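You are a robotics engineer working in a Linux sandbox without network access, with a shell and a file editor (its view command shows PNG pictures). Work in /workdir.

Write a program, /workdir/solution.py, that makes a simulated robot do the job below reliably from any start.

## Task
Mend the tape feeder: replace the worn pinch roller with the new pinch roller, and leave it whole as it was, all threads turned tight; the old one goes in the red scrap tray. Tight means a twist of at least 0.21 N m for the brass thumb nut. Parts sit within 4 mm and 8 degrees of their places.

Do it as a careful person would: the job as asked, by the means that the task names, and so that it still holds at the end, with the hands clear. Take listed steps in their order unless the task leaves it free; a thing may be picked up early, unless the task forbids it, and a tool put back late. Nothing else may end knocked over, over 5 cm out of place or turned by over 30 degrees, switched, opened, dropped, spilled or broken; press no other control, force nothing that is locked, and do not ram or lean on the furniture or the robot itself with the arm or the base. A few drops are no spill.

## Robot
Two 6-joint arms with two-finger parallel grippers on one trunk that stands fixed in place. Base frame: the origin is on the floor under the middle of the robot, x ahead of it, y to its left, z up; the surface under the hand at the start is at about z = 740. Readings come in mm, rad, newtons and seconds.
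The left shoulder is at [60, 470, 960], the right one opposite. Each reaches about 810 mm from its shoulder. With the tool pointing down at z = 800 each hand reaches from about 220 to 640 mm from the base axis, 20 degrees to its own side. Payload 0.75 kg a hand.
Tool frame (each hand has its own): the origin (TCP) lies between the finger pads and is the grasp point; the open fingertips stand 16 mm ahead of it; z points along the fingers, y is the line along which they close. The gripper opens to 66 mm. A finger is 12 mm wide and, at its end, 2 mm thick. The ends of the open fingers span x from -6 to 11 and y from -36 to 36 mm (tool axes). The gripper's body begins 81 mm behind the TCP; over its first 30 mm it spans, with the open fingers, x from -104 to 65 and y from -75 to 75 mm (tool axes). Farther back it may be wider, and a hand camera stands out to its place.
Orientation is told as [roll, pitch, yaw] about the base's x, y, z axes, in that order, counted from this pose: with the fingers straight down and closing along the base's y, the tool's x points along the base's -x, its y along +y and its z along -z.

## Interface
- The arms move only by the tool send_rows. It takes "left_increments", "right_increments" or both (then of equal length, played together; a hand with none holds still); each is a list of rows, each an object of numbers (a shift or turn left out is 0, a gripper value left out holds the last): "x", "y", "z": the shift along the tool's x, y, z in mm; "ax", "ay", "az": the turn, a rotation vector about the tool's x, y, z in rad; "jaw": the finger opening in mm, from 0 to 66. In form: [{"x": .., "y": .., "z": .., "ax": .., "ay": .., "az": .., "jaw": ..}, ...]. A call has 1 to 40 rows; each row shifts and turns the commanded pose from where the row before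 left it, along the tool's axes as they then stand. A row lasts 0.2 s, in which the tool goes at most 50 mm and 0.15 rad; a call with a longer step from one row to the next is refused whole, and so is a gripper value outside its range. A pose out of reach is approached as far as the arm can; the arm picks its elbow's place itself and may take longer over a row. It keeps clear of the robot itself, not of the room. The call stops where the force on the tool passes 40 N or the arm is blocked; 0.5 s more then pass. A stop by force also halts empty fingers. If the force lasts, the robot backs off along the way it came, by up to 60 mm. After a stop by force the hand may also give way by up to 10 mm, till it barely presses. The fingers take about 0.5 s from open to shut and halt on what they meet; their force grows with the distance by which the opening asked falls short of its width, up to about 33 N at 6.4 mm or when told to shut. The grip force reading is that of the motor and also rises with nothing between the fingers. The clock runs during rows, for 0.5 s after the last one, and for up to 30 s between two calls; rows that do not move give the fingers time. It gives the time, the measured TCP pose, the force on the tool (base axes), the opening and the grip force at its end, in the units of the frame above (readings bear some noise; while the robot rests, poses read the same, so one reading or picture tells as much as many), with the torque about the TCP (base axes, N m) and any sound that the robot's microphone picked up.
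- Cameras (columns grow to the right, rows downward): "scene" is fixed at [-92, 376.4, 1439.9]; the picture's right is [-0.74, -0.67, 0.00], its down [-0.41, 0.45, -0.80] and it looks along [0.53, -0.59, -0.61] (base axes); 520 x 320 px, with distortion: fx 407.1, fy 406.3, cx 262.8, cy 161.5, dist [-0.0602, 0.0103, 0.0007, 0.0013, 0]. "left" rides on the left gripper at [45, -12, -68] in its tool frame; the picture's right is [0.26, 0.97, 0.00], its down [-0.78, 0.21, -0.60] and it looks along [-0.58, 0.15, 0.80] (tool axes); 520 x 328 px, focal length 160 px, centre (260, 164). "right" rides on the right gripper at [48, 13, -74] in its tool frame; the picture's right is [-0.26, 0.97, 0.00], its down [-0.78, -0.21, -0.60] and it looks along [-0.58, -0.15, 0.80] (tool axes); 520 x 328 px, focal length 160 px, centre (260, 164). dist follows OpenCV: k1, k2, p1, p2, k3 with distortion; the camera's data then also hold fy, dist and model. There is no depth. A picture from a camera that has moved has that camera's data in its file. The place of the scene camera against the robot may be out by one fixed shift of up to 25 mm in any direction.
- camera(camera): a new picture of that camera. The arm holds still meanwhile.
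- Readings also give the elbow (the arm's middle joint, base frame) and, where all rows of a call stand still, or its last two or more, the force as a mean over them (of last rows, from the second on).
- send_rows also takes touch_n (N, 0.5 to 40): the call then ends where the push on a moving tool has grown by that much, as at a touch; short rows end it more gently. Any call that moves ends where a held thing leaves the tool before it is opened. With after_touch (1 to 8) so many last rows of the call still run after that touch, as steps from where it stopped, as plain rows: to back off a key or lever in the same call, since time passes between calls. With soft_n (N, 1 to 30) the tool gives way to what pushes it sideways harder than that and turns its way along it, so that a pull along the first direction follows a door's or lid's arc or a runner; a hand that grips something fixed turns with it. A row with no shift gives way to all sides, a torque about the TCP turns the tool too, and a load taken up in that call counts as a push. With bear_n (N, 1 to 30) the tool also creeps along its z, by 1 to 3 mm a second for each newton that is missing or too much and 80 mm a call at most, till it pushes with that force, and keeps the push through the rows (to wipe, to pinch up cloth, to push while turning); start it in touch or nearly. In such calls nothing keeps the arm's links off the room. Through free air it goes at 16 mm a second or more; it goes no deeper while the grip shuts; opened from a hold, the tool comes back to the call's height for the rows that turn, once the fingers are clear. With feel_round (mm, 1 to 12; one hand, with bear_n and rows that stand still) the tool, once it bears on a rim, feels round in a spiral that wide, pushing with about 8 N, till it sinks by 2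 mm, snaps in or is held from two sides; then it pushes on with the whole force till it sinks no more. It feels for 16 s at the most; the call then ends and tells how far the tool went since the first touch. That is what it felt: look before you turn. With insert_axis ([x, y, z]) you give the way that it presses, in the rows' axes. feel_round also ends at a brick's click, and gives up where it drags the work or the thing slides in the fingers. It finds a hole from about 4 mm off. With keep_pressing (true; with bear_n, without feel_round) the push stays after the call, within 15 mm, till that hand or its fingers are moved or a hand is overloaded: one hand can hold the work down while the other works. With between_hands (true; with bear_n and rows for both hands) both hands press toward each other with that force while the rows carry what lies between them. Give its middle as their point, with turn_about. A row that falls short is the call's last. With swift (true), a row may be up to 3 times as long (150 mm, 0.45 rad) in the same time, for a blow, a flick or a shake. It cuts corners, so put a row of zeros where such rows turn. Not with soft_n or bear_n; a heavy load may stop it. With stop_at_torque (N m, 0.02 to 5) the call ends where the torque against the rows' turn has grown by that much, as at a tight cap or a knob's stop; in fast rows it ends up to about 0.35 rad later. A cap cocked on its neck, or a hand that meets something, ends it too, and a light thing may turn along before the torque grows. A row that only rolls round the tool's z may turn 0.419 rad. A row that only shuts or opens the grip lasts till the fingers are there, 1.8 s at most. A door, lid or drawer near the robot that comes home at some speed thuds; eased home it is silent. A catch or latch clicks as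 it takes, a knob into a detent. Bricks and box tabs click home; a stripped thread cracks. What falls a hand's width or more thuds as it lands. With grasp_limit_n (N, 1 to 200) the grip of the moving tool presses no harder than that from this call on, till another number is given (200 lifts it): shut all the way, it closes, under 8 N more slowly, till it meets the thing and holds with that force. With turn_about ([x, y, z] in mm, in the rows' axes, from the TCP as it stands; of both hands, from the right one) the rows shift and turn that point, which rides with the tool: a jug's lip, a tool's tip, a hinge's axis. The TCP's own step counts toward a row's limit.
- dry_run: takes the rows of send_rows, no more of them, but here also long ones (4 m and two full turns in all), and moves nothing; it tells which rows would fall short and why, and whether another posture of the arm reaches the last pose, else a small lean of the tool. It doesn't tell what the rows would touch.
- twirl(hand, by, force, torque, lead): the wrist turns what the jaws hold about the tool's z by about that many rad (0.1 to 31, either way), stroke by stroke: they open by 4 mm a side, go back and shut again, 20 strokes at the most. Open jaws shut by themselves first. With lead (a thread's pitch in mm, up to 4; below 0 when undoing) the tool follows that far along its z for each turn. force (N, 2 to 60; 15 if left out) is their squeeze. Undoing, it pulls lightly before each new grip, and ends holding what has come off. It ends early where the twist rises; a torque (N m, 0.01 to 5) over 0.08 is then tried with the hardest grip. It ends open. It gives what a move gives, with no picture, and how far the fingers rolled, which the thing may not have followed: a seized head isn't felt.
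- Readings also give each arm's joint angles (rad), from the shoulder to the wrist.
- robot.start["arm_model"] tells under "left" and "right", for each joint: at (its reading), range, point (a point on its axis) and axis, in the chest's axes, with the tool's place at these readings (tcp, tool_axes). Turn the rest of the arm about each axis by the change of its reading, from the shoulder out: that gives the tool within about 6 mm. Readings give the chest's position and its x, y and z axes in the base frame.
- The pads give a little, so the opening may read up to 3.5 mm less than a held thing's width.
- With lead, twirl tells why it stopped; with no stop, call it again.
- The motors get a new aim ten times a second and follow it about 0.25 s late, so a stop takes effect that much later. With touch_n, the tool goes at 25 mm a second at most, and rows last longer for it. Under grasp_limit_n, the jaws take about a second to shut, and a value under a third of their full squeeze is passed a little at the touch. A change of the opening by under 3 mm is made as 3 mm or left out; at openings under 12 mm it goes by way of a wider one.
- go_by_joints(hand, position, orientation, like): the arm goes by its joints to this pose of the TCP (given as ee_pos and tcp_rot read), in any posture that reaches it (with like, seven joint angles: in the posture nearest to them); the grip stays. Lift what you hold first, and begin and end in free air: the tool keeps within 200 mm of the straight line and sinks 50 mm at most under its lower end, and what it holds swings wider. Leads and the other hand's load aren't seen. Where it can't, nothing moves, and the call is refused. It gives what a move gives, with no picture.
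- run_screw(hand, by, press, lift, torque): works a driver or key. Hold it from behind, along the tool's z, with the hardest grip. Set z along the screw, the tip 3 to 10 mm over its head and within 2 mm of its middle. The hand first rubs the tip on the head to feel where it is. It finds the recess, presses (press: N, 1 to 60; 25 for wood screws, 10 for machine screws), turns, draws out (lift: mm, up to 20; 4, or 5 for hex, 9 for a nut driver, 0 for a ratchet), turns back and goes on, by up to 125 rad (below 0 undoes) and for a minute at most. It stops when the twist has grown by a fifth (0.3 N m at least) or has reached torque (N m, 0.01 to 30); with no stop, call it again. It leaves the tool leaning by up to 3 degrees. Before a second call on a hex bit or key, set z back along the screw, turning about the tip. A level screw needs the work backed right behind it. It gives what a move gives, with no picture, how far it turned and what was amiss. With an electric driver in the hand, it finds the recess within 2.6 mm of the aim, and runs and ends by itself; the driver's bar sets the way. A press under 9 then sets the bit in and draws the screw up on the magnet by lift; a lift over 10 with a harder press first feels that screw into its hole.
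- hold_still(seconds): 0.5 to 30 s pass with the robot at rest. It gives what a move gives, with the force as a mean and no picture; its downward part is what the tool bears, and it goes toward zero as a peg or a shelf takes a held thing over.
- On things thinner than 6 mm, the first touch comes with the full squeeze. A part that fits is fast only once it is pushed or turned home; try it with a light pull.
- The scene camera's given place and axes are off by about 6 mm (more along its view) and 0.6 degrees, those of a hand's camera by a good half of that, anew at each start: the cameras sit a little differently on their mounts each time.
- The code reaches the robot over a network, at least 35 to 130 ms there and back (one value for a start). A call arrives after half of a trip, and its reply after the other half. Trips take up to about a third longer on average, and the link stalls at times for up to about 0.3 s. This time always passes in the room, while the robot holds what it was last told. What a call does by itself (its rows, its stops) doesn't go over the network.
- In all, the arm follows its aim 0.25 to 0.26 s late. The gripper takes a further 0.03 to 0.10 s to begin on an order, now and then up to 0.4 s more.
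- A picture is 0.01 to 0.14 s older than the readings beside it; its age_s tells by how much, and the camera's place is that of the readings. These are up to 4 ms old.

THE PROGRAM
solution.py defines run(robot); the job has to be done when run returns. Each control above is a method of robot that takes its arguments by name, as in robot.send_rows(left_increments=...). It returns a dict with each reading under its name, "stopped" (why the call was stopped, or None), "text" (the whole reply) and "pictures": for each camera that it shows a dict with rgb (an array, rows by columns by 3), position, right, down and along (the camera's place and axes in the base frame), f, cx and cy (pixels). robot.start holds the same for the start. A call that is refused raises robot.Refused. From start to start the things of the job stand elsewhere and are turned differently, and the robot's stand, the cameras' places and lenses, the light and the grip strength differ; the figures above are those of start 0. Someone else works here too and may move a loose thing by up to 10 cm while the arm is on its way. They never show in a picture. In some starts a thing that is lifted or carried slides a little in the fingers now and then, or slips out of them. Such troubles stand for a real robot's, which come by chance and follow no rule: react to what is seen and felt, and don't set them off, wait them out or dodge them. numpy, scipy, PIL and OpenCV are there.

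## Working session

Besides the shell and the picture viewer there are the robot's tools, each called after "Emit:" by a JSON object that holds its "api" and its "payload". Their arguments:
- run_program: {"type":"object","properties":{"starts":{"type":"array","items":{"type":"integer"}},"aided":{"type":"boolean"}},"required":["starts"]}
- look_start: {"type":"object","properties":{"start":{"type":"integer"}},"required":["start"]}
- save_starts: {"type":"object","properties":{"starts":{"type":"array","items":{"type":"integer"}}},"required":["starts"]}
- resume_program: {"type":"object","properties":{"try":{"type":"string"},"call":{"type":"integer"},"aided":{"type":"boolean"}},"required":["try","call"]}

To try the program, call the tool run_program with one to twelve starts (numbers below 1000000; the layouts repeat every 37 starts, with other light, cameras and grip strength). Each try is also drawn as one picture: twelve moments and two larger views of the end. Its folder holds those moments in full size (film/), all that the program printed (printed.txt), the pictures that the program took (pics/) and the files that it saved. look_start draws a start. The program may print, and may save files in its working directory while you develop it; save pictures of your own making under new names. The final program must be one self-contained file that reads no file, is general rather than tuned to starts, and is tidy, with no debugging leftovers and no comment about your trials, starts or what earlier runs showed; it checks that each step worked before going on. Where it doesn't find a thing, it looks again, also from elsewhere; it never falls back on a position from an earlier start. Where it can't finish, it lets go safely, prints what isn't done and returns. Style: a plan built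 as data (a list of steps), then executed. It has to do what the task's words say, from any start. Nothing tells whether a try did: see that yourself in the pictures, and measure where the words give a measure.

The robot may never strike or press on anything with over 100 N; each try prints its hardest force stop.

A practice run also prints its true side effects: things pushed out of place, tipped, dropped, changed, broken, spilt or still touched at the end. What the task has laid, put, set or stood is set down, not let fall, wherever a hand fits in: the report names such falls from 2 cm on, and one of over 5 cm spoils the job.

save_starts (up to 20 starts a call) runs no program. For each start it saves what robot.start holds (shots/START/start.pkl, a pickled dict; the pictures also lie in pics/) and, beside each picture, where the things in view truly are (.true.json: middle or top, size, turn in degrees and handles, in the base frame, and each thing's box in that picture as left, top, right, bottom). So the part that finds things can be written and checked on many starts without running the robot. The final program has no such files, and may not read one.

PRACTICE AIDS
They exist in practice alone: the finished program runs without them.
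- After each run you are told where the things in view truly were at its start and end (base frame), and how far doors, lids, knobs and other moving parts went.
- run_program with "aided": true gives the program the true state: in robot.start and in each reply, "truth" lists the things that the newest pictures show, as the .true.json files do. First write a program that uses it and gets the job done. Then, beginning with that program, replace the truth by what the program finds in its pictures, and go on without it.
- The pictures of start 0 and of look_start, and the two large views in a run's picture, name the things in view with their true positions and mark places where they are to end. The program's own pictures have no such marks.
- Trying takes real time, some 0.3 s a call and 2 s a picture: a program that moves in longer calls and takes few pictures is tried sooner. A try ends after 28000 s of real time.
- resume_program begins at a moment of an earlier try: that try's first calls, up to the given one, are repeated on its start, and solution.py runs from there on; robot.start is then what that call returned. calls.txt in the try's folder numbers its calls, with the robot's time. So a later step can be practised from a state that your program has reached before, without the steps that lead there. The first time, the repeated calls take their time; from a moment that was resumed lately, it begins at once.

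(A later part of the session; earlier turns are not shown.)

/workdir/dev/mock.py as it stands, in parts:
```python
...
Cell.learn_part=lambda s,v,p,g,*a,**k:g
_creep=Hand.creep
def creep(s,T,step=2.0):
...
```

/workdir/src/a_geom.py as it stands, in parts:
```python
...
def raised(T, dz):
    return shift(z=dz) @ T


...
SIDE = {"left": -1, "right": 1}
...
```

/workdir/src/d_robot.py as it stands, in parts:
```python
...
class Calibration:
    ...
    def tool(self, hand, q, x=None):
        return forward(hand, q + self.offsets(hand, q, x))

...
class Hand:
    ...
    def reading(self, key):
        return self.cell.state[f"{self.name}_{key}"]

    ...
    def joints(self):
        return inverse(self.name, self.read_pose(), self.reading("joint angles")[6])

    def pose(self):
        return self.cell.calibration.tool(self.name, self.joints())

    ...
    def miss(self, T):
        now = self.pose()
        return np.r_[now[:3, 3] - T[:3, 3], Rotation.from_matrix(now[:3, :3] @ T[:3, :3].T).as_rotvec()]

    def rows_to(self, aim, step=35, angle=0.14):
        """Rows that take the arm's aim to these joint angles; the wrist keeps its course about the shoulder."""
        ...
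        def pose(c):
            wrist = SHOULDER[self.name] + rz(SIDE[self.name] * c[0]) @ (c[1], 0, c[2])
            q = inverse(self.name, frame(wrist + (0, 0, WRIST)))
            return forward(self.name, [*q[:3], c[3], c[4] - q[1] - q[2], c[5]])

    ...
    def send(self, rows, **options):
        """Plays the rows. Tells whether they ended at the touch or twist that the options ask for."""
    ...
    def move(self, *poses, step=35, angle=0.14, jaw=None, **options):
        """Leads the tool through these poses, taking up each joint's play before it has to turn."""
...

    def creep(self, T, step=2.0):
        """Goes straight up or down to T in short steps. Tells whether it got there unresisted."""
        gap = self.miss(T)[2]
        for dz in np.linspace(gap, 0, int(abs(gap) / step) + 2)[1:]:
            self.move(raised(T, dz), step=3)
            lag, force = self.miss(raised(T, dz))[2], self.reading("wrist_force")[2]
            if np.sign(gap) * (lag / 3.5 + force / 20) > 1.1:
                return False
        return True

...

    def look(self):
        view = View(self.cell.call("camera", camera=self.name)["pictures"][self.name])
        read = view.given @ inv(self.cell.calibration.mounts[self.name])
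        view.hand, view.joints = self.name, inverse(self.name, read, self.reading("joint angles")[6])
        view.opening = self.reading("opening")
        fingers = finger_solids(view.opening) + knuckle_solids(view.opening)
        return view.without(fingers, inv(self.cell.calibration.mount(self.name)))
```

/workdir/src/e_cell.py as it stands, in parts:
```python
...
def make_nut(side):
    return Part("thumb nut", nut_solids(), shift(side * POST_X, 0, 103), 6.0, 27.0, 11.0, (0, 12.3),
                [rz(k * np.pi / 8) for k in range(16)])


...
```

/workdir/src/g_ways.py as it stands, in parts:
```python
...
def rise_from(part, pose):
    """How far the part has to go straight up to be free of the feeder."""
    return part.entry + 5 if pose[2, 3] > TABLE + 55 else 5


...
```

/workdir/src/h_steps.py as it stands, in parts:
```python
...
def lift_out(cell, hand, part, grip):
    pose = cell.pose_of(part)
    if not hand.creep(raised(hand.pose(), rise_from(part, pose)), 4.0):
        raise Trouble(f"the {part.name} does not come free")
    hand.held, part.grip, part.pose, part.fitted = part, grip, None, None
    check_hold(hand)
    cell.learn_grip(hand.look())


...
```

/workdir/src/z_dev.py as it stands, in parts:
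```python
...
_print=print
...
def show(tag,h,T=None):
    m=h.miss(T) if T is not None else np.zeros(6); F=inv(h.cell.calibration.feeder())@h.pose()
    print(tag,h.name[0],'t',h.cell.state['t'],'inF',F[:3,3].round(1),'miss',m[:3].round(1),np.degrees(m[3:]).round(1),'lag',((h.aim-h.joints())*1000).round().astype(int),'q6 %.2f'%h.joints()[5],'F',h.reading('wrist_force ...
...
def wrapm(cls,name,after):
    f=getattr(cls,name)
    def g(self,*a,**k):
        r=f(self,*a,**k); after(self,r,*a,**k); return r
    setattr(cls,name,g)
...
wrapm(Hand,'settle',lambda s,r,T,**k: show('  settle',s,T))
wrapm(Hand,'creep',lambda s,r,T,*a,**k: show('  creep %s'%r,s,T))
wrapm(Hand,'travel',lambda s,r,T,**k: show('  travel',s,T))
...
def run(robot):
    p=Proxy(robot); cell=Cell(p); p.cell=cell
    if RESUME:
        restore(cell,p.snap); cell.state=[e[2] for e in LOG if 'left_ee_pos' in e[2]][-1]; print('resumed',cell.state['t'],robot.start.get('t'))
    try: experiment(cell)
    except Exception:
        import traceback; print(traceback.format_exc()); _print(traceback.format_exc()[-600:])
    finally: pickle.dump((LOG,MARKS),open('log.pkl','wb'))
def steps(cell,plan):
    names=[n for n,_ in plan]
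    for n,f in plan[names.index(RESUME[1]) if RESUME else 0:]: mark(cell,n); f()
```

```bash
cd /workdir/src && python3 - <<'E'
s=open('d_robot.py').read()
a=s.index("    def creep(self"); b=s.index("    def look(self")
s=s[:a]+'''    def lower(self, T, step=2.0):
        """Goes straight down to T in short steps, or till something bears the tool."""
        free = np.clip(self.reading("wrist_force")[2], 3, 10)
        gap = self.miss(T)[2]
        for dz in np.linspace(gap, 0, int(abs(gap) / step) + 2)[1:]:
            self.move(raised(T, dz), step=3)
            if self.miss(raised(T, dz))[2] / 6 + (self.reading("wrist_force")[2] - free) / 8 > 1:
                return

    def lift(self, height, step=4.0):
        """Goes straight up in short steps. Tells whether nothing held the tool back."""
        start = self.pose()
        for dz in np.linspace(0, height, int(height / step) + 2)[1:]:
            self.move(raised(start, dz), step=4)
            if -self.miss(raised(start, dz))[2] / 14 - (self.reading("wrist_force")[2] + 7) / 16 > 1:
                return False
        return True

    def slacken(self):
        """Rows that put the aim in the middle of the joints' play, so that friction holds the arm still."""
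        return self.rows_to(self.joints() + self.play.mean(0))

    def roll(self, angle, step=0.41, jaw=None, **options):
        rows = [] if jaw is None else [*self.slacken(), {"jaw": float(jaw)}]
        count = int(np.ceil(abs(angle) / step))
        self.aim = self.aim + np.r_[np.zeros(5), angle * SIDE[self.name]]
        return self.send(rows + [{"az": float(angle / count)} for _ in range(count)], **options)

    def jaw(self, opening):
        self.send([*self.slacken(), {"jaw": float(opening)}])

'''+s[b:]
open('d_robot.py','w').write(s)
s=open('h_steps.py').read()
s=s.replace("hand.creep(raised(hand.pose(), rise_from(part, pose)), 4.0)","hand.lift(rise_from(part, pose) + 2)")
s=s.replace("hand.creep(","hand.lower(")
open('h_steps.py','w').write(s)
s=open('e_cell.py').read()
s=s.replace("(0, 12.3)","(0, 13.3)")
open('e_cell.py','w').write(s)
s=open('z_dev.py').read()
s=s.replace("wrapm(Hand,'creep',lambda s,r,T,*a,**k: show('  creep %s'%r,s,T))","wrapm(Hand,'lower',lambda s,r,T,*a,**k: show('  lower',s,T))\nwrapm(Hand,'lift',lambda s,r,*a,**k: show('  lift %s'%r,s))")
s=s.replace("_print(traceback.format_exc()[-600:])","_print(traceback.format_exc()[-120:])")
open('z_dev.py','w').write(s)
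s=open('../dev/mock.py').read()
s=s.replace("Hand.creep","Hand.lower")
open('../dev/mock.py','w').write(s)
E
./mk x4.py; cd ../dev; python3 mock.py "[8]"
```

```text
8 t 736 end ['nut lean 0.36 sweep 0.8', 'pres:l0', 'worn:r19', 'new :l0', 'thum:l0', 'thum:r13'] []
```

Emit:
{"api": "run_program", "payload": {"starts": [11,16,8,5], "aided": true}}

```text
start 11: the program ran to its end; ended at 443 s after 278 calls; force stops 0; side effects: none; picture: runs/012_start11/film.png
truly, at the start (base frame, mm): tape feeder frame middle [353.0, -165.0, 794.0], turned -92.0 degrees; drive roller middle [353.0, -165.0, 772.0], turned -92.0 degrees; new pinch roller middle [336.0, 184.0, 758.0], turned -26.0 degrees; pressure bridge middle [353.0, -165.0, 826.0], turned -92.0 degrees; brass thumb nut middle [355.0, -95.0, 843.0], turned -92.0 degrees; brass thumb nut middle [351.0, -235.0, 843.0], turned -92.0 degrees; worn pinch roller middle [353.0, -165.0, 806.0], turned -92.0 degrees; red scrap tray top [465.0, -370.0, 744.0], turned -90.0 degrees; roller rest middle [475.0, 150.0, 755.0], turned -90.0 degrees; leaflet middle [702.0, 19.0, 873.0], turned -82.0 degrees; red scrap tray middle [465.0, -370.0, 760.0], turned -90.0 degrees
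truly, at the end (base frame, mm): tape feeder frame middle [353.0, -165.0, 794.0], turned -92.0 degrees; drive roller middle [353.0, -165.0, 772.0], turned -92.0 degrees; new pinch roller middle [353.0, -164.0, 806.0], turned 88.0 degrees; pressure bridge middle [354.0, -165.0, 826.0], turned -92.0 degrees; brass thumb nut middle [501.0, -212.0, 746.0], turned -132.0 degrees; brass thumb nut middle [312.0, -358.0, 746.0], turned -158.0 degrees; worn pinch roller middle [467.0, -370.0, 762.0], turned -88.0 degrees; red scrap tray top [466.0, -368.0, 744.0], turned -90.0 degrees; red scrap tray middle [466.0, -368.0, 760.0], turned -90.0 degrees; leaflet middle [702.0, 19.0, 873.0], turned -82.0 degrees; roller rest middle [475.0, 150.0, 755.0], turned -90.0 degrees
_path>.Trouble: stopped in row 6 (right hand): the held thing left the tool; the commanded pose is now the measured one

start 16: the program ran to its end; ended at 623 s after 449 calls; force stops 0; side effects: none; picture: runs/012_start16/film.png
truly, at the start (base frame, mm): tape feeder frame middle [344.0, -7.0, 794.0], turned -86.0 degrees; drive roller middle [344.0, -7.0, 772.0], turned -86.0 degrees; new pinch roller middle [549.0, 226.0, 758.0], turned 81.0 degrees; pressure bridge middle [344.0, -7.0, 826.0], turned -86.0 degrees; brass thumb nut middle [339.0, 63.0, 843.0], turned -86.0 degrees; brass thumb nut middle [349.0, -77.0, 843.0], turned -86.0 degrees; worn pinch roller middle [344.0, -7.0, 806.0], turned -86.0 degrees; red scrap tray top [465.0, -270.0, 744.0], turned -90.0 degrees; roller rest middle [475.0, 250.0, 755.0], turned -90.0 degrees; red scrap tray middle [465.0, -270.0, 760.0], turned -90.0 degrees; leaflet middle [711.0, -71.0, 873.0], turned -94.0 degrees
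truly, at the end (base frame, mm): tape feeder frame middle [344.0, -7.0, 794.0], turned -86.0 degrees; drive roller middle [344.0, -7.0, 772.0], turned -86.0 degrees; new pinch roller middle [344.0, -9.0, 806.0], turned 94.0 degrees; pressure bridge middle [344.0, -6.0, 826.0], turned -86.0 degrees; brass thumb nut middle [338.0, 63.0, 847.0], turned 145.0 degrees; brass thumb nut middle [349.0, -77.0, 849.0], turned -151.0 degrees; worn pinch roller middle [469.0, -266.0, 762.0], turned -90.0 degrees; red scrap tray top [467.0, -268.0, 744.0], turned -90.0 degrees; square sign block middle [305.0, -520.0, 755.0], turned -104.0 degrees; aluminium spacer middle [380.0, -520.0, 751.0], turned -85.0 degrees; size letter block middle [305.0, -600.0, 755.0], turned -10.0 degrees; cotton word block middle [460.0, -515.0, 755.0], turned -84.0 degrees; thumb nut middle [380.0, -600.0, 745.0], turned 0.0 degrees; red scrap tray middle [467.0, -268.0, 760.0], turned -90.0 degrees; wash tub block middle [455.0, -600.0, 755.0], turned -82.0 degrees; roller rest middle [475.0, 250.0, 755.0], turned -90.0 degrees

start 8: the program ran to its end; ended at 863 s after 604 calls; force stops 0; side effects: feed nut is still touched; picture: runs/012_start8/film.png
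truly, at the start (base frame, mm): tape feeder frame middle [441.0, 50.0, 794.0], turned -49.0 degrees; drive roller middle [441.0, 50.0, 772.0], turned -49.0 degrees; new pinch roller middle [327.0, 341.0, 758.0], turned -128.0 degrees; pressure bridge middle [441.0, 50.0, 826.0], turned -49.0 degrees; brass thumb nut middle [395.0, 102.0, 843.0], turned -49.0 degrees; brass thumb nut middle [487.0, -3.0, 843.0], turned -49.0 degrees; worn pinch roller middle [441.0, 50.0, 806.0], turned -49.0 degrees; red scrap tray top [465.0, -170.0, 744.0], turned -90.0 degrees; red scrap tray middle [465.0, -170.0, 760.0], turned -90.0 degrees; roller rest middle [475.0, 350.0, 755.0], turned -90.0 degrees; leaflet middle [687.0, -4.0, 873.0], turned -92.0 degrees; square sign block middle [305.0, -420.0, 755.0], turned -104.0 degrees; aluminium spacer middle [380.0, -420.0, 751.0], turned -85.0 degrees; cotton word block middle [460.0, -415.0, 755.0], turned -84.0 degrees
truly, at the end (base frame, mm): tape feeder frame middle [443.0, 50.0, 794.0], turned -49.0 degrees; drive roller middle [443.0, 50.0, 772.0], turned -49.0 degrees; new pinch roller middle [443.0, 48.0, 806.0], turned 131.0 degrees; pressure bridge middle [441.0, 50.0, 826.0], turned -49.0 degrees; brass thumb nut middle [396.0, 102.0, 844.0], turned -41.0 degrees; brass thumb nut middle [485.0, -9.0, 854.0], turned -5.0 degrees; worn pinch roller middle [472.0, -169.0, 762.0], turned 90.0 degrees; red scrap tray top [465.0, -170.0, 744.0], turned -90.0 degrees; leaflet middle [687.0, -4.0, 873.0], turned -92.0 degrees; red scrap tray middle [465.0, -170.0, 760.0], turned -90.0 degrees; roller rest middle [475.0, 350.0, 755.0], turned -90.0 degrees; cotton word block middle [460.0, -415.0, 755.0], turned -84.0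 degrees; aluminium spacer middle [380.0, -420.0, 751.0], turned -85.0 degrees
line 618, in settle
    raise Trouble(f"the {self.name} hand is held up")
<run_path>.Trouble: the right hand is held up

start 5: the program ran to its end; ended at 305 s after 170 calls; force stops 0; side effects: feed worn is still touched; picture: runs/012_start5/film.png
truly, at the start (base frame, mm): tape feeder frame middle [393.0, 125.0, 794.0], turned -82.0 degrees; drive roller middle [393.0, 125.0, 772.0], turned -82.0 degrees; new pinch roller middle [538.0, 368.0, 758.0], turned 112.0 degrees; pressure bridge middle [393.0, 125.0, 826.0], turned -82.0 degrees; brass thumb nut middle [383.0, 195.0, 843.0], turned -82.0 degrees; brass thumb nut middle [402.0, 56.0, 843.0], turned -82.0 degrees; worn pinch roller middle [393.0, 125.0, 806.0], turned -82.0 degrees; red scrap tray top [515.0, -220.0, 744.0], turned -90.0 degrees; roller rest middle [421.0, 318.0, 755.0], turned -52.0 degrees; red scrap tray middle [515.0, -220.0, 760.0], turned -90.0 degrees
truly, at the end (base frame, mm): tape feeder frame middle [393.0, 125.0, 794.0], turned -82.0 degrees; drive roller middle [393.0, 125.0, 772.0], turned -82.0 degrees; new pinch roller middle [538.0, 368.0, 758.0], turned 112.0 degrees; pressure bridge middle [375.0, 461.0, 751.0], turned 30.0 degrees; brass thumb nut middle [299.0, 299.0, 746.0], turned -45.0 degrees; brass thumb nut middle [527.0, 133.0, 746.0], turned -99.0 degrees; worn pinch roller middle [392.0, 123.0, 813.0], turned -82.0 degrees; red scrap tray top [515.0, -220.0, 744.0], turned -90.0 degrees; roller rest middle [421.0, 318.0, 755.0], turned -52.0 degrees; leaflet middle [739.0, 64.0, 873.0], turned -87.0 degrees; red scrap tray middle [515.0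, -220.0, 760.0], turned -90.0 degrees
t
    raise Trouble(f"the {part.name} does not come free")
<run_path>.Trouble: the worn pinch roller does not come free
```

```bash
cd /workdir/runs; for s in 11 16 8 5; do echo == $s; grep "MARK\|call .* send\|Trouble\|Error" 012_start$s/out.txt | cut -c1-200; done
```

```text
== 11
==== MARK begin call 0 t 0.0
==== MARK nut1 off call 23 t 50.0
==== MARK nut2 off call 65 t 142.4
==== MARK bridge off call 105 t 234.4
==== MARK scrap call 129 t 263.6
==== MARK roller in call 153 t 293.1
==== MARK bridge on call 220 t 375.3
==== MARK nut1 on call 266 t 428.2
  [call 278 send_rows] stopped in row 6 (right hand): the held thing left the tool; the commanded pose is now the measured one ['stopped in row 6 (right hand): the held thing left the tool; the comman
    raise Trouble(reply["stopped"])
<run_path>.Trouble: stopped in row 6 (right hand): the held thing left the tool; the commanded pose is now the measured one
== 16
==== MARK begin call 0 t 0.0
==== MARK nut1 off call 23 t 46.4
==== MARK nut2 off call 68 t 146.6
==== MARK bridge off call 113 t 245.3
==== MARK scrap call 142 t 278.6
==== MARK roller in call 173 t 315.0
==== MARK bridge on call 219 t 368.0
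==== MARK nut1 on call 271 t 426.5
==== MARK nut1 screw call 307 t 468.9
  [call 328 send_rows] stopped in row 7 (left hand): the torque grew by the amount asked; the commanded pose is now the measured one ['stopped in row 7 (left hand): the torque grew by the amount asked
==== MARK nut2 on call 372 t 541.9
==== MARK nut2 screw call 399 t 574.4
  [call 410 send_rows] stopped in row 5 (right hand): the torque grew by the amount asked; the commanded pose is now the measured one ['stopped in row 5 (right hand): the torque grew by the amount ask
==== MARK end call 448 t 619.5
== 8
==== MARK begin call 0 t 0.0
==== MARK nut1 off call 23 t 46.9
==== MARK nut2 off call 84 t 157.1
==== MARK bridge off call 298 t 501.0
==== MARK scrap call 326 t 534.8
==== MARK roller in call 355 t 575.0
==== MARK bridge on call 415 t 639.9
==== MARK nut1 on call 461 t 687.7
==== MARK nut1 screw call 497 t 725.9
  [call 532 send_rows] stopped in row 7 (left hand): the torque grew by the amount asked; the commanded pose is now the measured one ['stopped in row 7 (left hand): the torque grew by the amount asked
==== MARK nut2 on call 574 t 828.8
    raise Trouble(f"the {self.name} hand is held up")
<run_path>.Trouble: the right hand is held up
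== 5
==== MARK begin call 0 t 0.0
==== MARK nut1 off call 23 t 46.9
==== MARK nut2 off call 73 t 149.2
==== MARK bridge off call 122 t 247.7
==== MARK scrap call 150 t 277.5
    raise Trouble(f"the {part.name} does not come free")
<run_path>.Trouble: the worn pinch roller does not come free
```

```bash
cd /workdir; ls; ls src dev runs | head -100; wc -l src/*.py
```

```text
dev
pics
runs
shots
solution.py
src
start0
v
dev:
ba.py
ba2.py
base0.py
kin.py
layouts.py
lg.py
mock.py
mont.py
src_old
t1.py
t10.py
t11.py
t12.py
t2.py
t3.py
t4.py
t5.py
t6.py
t7.py
t8.py
t9.py
trk.py

runs:
003_start0
004_start11
005_start0
005_start15
005_start16
005_start18
005_start22
005_start3
006_start11
007_start11
008_start11
009_start11
009_start6
010_start11
011_start11
011_start16
011_start5
011_start8
012_start11
012_start16
012_start5
012_start8

src:
a_geom.py
b_shapes.py
c_vision.py
d_robot.py
e_cell.py
g_ways.py
h_steps.py
mk
x1.py
x2.py
x3.py
x4.py
z_dev.py
  129 src/a_geom.py
  143 src/b_shapes.py
  144 src/c_vision.py
  243 src/d_robot.py
  132 src/e_cell.py
  114 src/g_ways.py
  207 src/h_steps.py
   22 src/x1.py
   51 src/x2.py
   14 src/x3.py
   32 src/x4.py
   85 src/z_dev.py
 1316 total
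```

```bash
cd /workdir/src; cat a_geom.py b_shapes.py
```

```text
"""Mends the tape feeder: swaps its pinch roller and closes it up again.

Lengths are in mm and angles in rad. Poses are 4 x 4 matrices.
"""
import copy

import cv2
import numpy as np
from scipy.spatial.transform import Rotation

TABLE = 740.0
HANDS = ("left", "right")


# ---------------------------------------------------------------- geometry

def turn(vector):
    return Rotation.from_rotvec(vector).as_matrix()


def rx(a):
    c, s = np.cos(a), np.sin(a)
    return np.array([[1.0, 0, 0], [0, c, -s], [0, s, c]])


def ry(a):
    c, s = np.cos(a), np.sin(a)
    return np.array([[c, 0, s], [0, 1.0, 0], [-s, 0, c]])


def rz(a):
    c, s = np.cos(a), np.sin(a)
    return np.array([[c, -s, 0], [s, c, 0], [0, 0, 1.0]])


def frame(place=(0, 0, 0), axes=np.eye(3)):
    T = np.eye(4)
    T[:3, :3], T[:3, 3] = axes, place
    return T


def shift(x=0, y=0, z=0):
    return frame((x, y, z))


def raised(T, dz):
    return shift(z=dz) @ T


def spun(T, angle, middle):
    """The pose T turned about the upright through middle."""
    return frame(middle, rz(angle)) @ shift(*-np.asarray(middle)) @ T


def inv(T):
    return frame(-T[:3, :3].T @ T[:3, 3], T[:3, :3].T)


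def carry(T, points):
    return np.asarray(points) @ T[:3, :3].T + T[:3, 3]


def from_vector(v):
    return frame(v[:3], turn(v[3:]))


def to_vector(T):
    return np.r_[T[:3, 3], Rotation.from_matrix(T[:3, :3]).as_rotvec()]


def wrap(a, period=2 * np.pi):
    return (a + period / 2) % period - period / 2


def bearing(v):
    return np.arctan2(v[1], v[0])


def norm(v):
    return np.linalg.norm(v, axis=-1)


def slopes(f, x, steps):
    """Jacobian of f at x by forward differences."""
    f0 = f(x)
    return np.stack([(f(x + d) - f0) / d.sum() for d in np.eye(len(x)) * steps], -1)


# -------------------------------------------------------------- kinematics

DOWN = np.diag([-1.0, 1, -1])
SIDE = {"left": -1, "right": 1}
SHOULDER = {h: np.array([60.0, -470.0 * s, 960.0]) for h, s in SIDE.items()}
UPPER_ARM = np.array([60.0, 0, 300.0])
FOREARM, WRIST = 300.0, 199.8


def forward(hand, q):
    s = SIDE[hand]
    swing = rz(s * q[0])
    forearm = swing @ ry(q[1] + q[2])
    axes = forearm @ rz(s * q[3]) @ ry(q[4]) @ rz(s * q[5])
    place = SHOULDER[hand] + swing @ ry(q[1]) @ UPPER_ARM + forearm[:, 2] * FOREARM + axes[:, 2] * WRIST
    return frame(place, axes)


def wrist_of(hand, T):
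    return T[:3, 3] - T[:3, 2] * WRIST - SHOULDER[hand]


def inverse(hand, T, roll=0.0):
    """Joint angles for a tool pose, the last one taken nearest to roll."""
    s, w = SIDE[hand], wrist_of(hand, T)
    upper, crank = norm(UPPER_ARM), np.arctan2(UPPER_ARM[0], UPPER_ARM[2])
    bend = np.arccos(np.clip((w @ w - upper ** 2 - FOREARM ** 2) / (2 * upper * FOREARM), -1, 1))
    lift = np.arctan2(norm(w[:2]), w[2]) - np.arctan2(FOREARM * np.sin(bend), upper + FOREARM * np.cos(bend))
    M = (rz(bearing(w)) @ ry(lift + bend)).T @ T[:3, :3]
    last = s * np.arctan2(M[2, 1], -M[2, 0])
    return np.array([s * bearing(w), lift - crank, bend + crank, s * bearing(M[:, 2]),
                     np.arccos(np.clip(M[2, 2], -1, 1)), roll + wrap(last - roll)])


def gravity_levers(q):
    """Rough share of the arm's weight that each joint bears."""
    elbow = UPPER_ARM[0] * np.cos(q[1]) + UPPER_ARM[2] * np.sin(q[1])
    wrist, tool = FOREARM * np.sin(q[1] + q[2]), 100 * np.sin(q[1] + q[2] + q[4])
    return np.array([0, 1.6 * elbow + 1.2 * wrist + 0.8 * tool, 1.2 * wrist + 0.8 * tool, 0, 0.8 * tool, 0]) / 600


# ------------------------------------------------------------------ shapes

class Solid:
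    """Convex body spanned between two rings of corners."""

    def __init__(self, A, B, paint, smooth=False):
        A, B = np.array(A, float), np.array(B, float)
        n, middle = len(A), (A.mean(0) + B.mean(0)) / 2

        def outward(N, P):
            return N / norm(N)[:, None] * np.sign(np.sum(N * (P - middle), 1))[:, None]

        sides = outward(np.cross(np.roll(A, -1, 0) - A, B - A), A)
        U, V = [np.tile(outward(np.cross(X[1] - X[0], X[2] - X[1])[None], X[:1]), (n, 1)) for X in (A, B)]
        self.normals = np.vstack([sides, U[:1], V[:1]])
        self.offsets = np.sum(self.normals * np.vstack([A, A[:1], B[:1]]), 1)
        self.starts, self.ends = np.vstack([A, B, A]), np.vstack([np.roll(A, -1, 0), np.roll(B, -1, 0), B])
        self.face1, self.face2 = np.vstack([sides] * 3), np.vstack([U, V, np.roll(sides, 1, 0)])
        self.smooth = np.r_[np.zeros(2 * n, bool), np.full(n, smooth)]
        self.corners, self.paint = np.vstack([A, B]), paint

    def moved(self, T):
        return Solid(*np.split(carry(T, self.corners), 2), self.paint, self.smooth[-1])

    def distance(self, points):
        """How far the points lie outside the nearest face; below zero inside."""
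        return (points @ self.normals.T - self.offsets).max(-1)


def prism(outline, axis, span, paint, smooth=False):
    rings = [np.roll(np.c_[np.array(outline, float), np.full(len(outline), float(w))], axis + 1, 1) for w in span]
    return Solid(*rings, paint, smooth)


def box(x, y, z, paint):
    return prism([(x[0], y[0]), (x[1], y[0]), (x[1], y[1]), (x[0], y[1])], 2, z, paint)


def rod(middle, radius, axis, span, paint, n=24):
    a, r = np.arange(n) * 2 * np.pi / n, radius / (1 - (np.pi / n) ** 2 / 3)
    return prism(np.c_[middle[0] + r * np.cos(a), middle[1] + r * np.sin(a)], axis, span, paint, True)


class Model:
    """Solids with points sampled along their edges."""

    def __init__(self, solids, gap=3.0):
        def joined(key):
            return np.concatenate([getattr(s, key) for s in solids])

        a, b = joined("starts"), joined("ends")
        length = norm(b - a)
        counts = np.maximum(1, np.round(length / gap)).astype(int)
        edge = np.repeat(np.arange(len(a)), counts)
        part = np.concatenate([(np.arange(k) + 0.5) / k for k in counts])
        self.solids = solids
        self.points = a[edge] + (b - a)[edge] * part[:, None]
        self.tangents = ((b - a) / length[:, None])[edge]
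        self.face1, self.face2, self.smooth = joined("face1")[edge], joined("face2")[edge], joined("smooth")[edge]
        self.owner = np.repeat(np.arange(len(solids)), [len(s.starts) for s in solids])[edge]

    def hides(self, points, eye, owner=None):
        rays = (eye - points) / norm(eye - points)[:, None]
        hidden = np.zeros(len(points), bool)
        for i, solid in enumerate(self.solids):
            rate = rays @ solid.normals.T
            t = (solid.offsets - points @ solid.normals.T) / np.where(abs(rate) < 1e-9, 1e-9, rate)
            enter, leave = np.where(rate < 0, t, -1e9).max(1), np.where(rate >= 0, t, 1e9).min(1)
            hit = leave > np.maximum(enter, 0) + 0.3
            hidden |= hit if owner is None else hit & (owner != i)
        return hidden

    def visible(self, eye, outline_only=False):
        front1, front2 = [np.sum((eye - self.points) * n, 1) > 0 for n in (self.face1, self.face2)]
        i = np.flatnonzero(np.where(self.smooth | outline_only, front1 != front2, front1 | front2))
        return i[~self.hides(self.points[i], eye, self.owner[i])]


# The feeder's own frame lies on the table under its middle, with x along the bridge.
POST_X, STUD_TOP, CHEEK_TOP = 70.0, 108.0, 81.4


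def frame_solids():
    solids = [box((-87.2, 87.2), (-56.8, 56.8), (0, 11.5), "blue"), rod((0, 32), 16, 0, (-35, 35), "steel")]
    for s in (-1, 1):
        for t in (-1, 1):
            cheek = [(8.5, 11.5), (33.8, 11.5), (33.8, 49.4), (22, CHEEK_TOP), (9.8, CHEEK_TOP), (8.5, 76)]
            solids.append(prism(np.multiply(cheek, (t, 1)), 0, (s * 38.1, s * 51.8), "blue"))
        solids.append(box((-38.1, 38.1), (s * 21, s * 54.9), (44, 45.9), "white"))
        solids.append(rod((s * POST_X, 0), 7.8, 2, (11.5, 87.1), "steel"))
        solids.append(rod((s * POST_X, 0), 2.9, 2, (87.1, STUD_TOP - 0.7), "steel", 12))
    return solids


def nut_solids():
    return [rod((0, 0), 13.7, 2, (-6, 6), "brass"), rod((0, 0), 3.2, 2, (-6.05, 6.05), "hole", 16)]


def bridge_solids():
    solids = [box((-84.9, 84.9), (-14, 14), (-5, 5), "white")]
    for s in (-1, 1):
        solids.append(rod((s * POST_X, 0), 3.4, 2, (-5.05, 5.05), "hole", 16))
        solids.append(box((s * 39, s * 51), (-7, 7), (-17, -5), "steel"))
    return solids


def roller_solids(paint):
    return [rod((0, 0), 17.9, 0, (-35.2, 35.2), paint), rod((0, 0), 7.4, 0, (-55, 55), "brass")]


def tray_solids():
    solids = [box((-74, 74), (-49, 49), (0, 4), "red")]
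    for s in (-1, 1):
        solids.append(prism([(s * 49, 0), (s * 52, 0), (s * 65, 40), (s * 58, 40)], 0, (-85, 85), "red"))
        solids.append(prism([(0, s * 74), (0, s * 77), (40, s * 90), (40, s * 83)], 1, (-60, 60), "red"))
    return solids


def finger_ring(opening, side, back, extra=0.0):
    """The four corners of a finger's cross-section, so far back from its end."""
    x = (-1.45 - 0.358 * back, 8.26 + 0.203 * back)
    y = (opening / 2 + 0.08 + 0.099 * back, opening / 2 + 1.88 + 0.437 * back + extra)
    return [(x[i], side * y[j], 16 - back) for i, j in ((0, 0), (1, 0), (1, 1), (0, 1))]


def finger_solids(opening, near=(0, 0.0), far=(40, 0.0)):
    return [Solid(finger_ring(opening, s, *near), finger_ring(opening, s, *far), "black") for s in (-1, 1)]


def knuckle_solids(opening):
    return finger_solids(opening, (38, 0), (52, 10)) + finger_solids(opening, (52, 10), (85, 4))


def gripper_points(opening):
    """Points on the outside of the fingers, and points on the gripper's body and camera."""
    fingers = [finger_ring(opening, s, back, 7 * (back > 45)) for s in (-1, 1) for back in (0, 8, 16, 26, 38, 55, 75)]
    x, y = np.mgrid[-104:65:11j, -75:75:9j].reshape(2, -1)
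    return np.concatenate(fingers), np.vstack([np.c_[x, y, np.full(len(x), -81)], [(62, 0, -60)]])


ROBOT_FRONT = [box((-200, 165), (-700, 700), (600, 890), "black"), box((-200, 130), (-700, 700), (890, 980), "black")]
```

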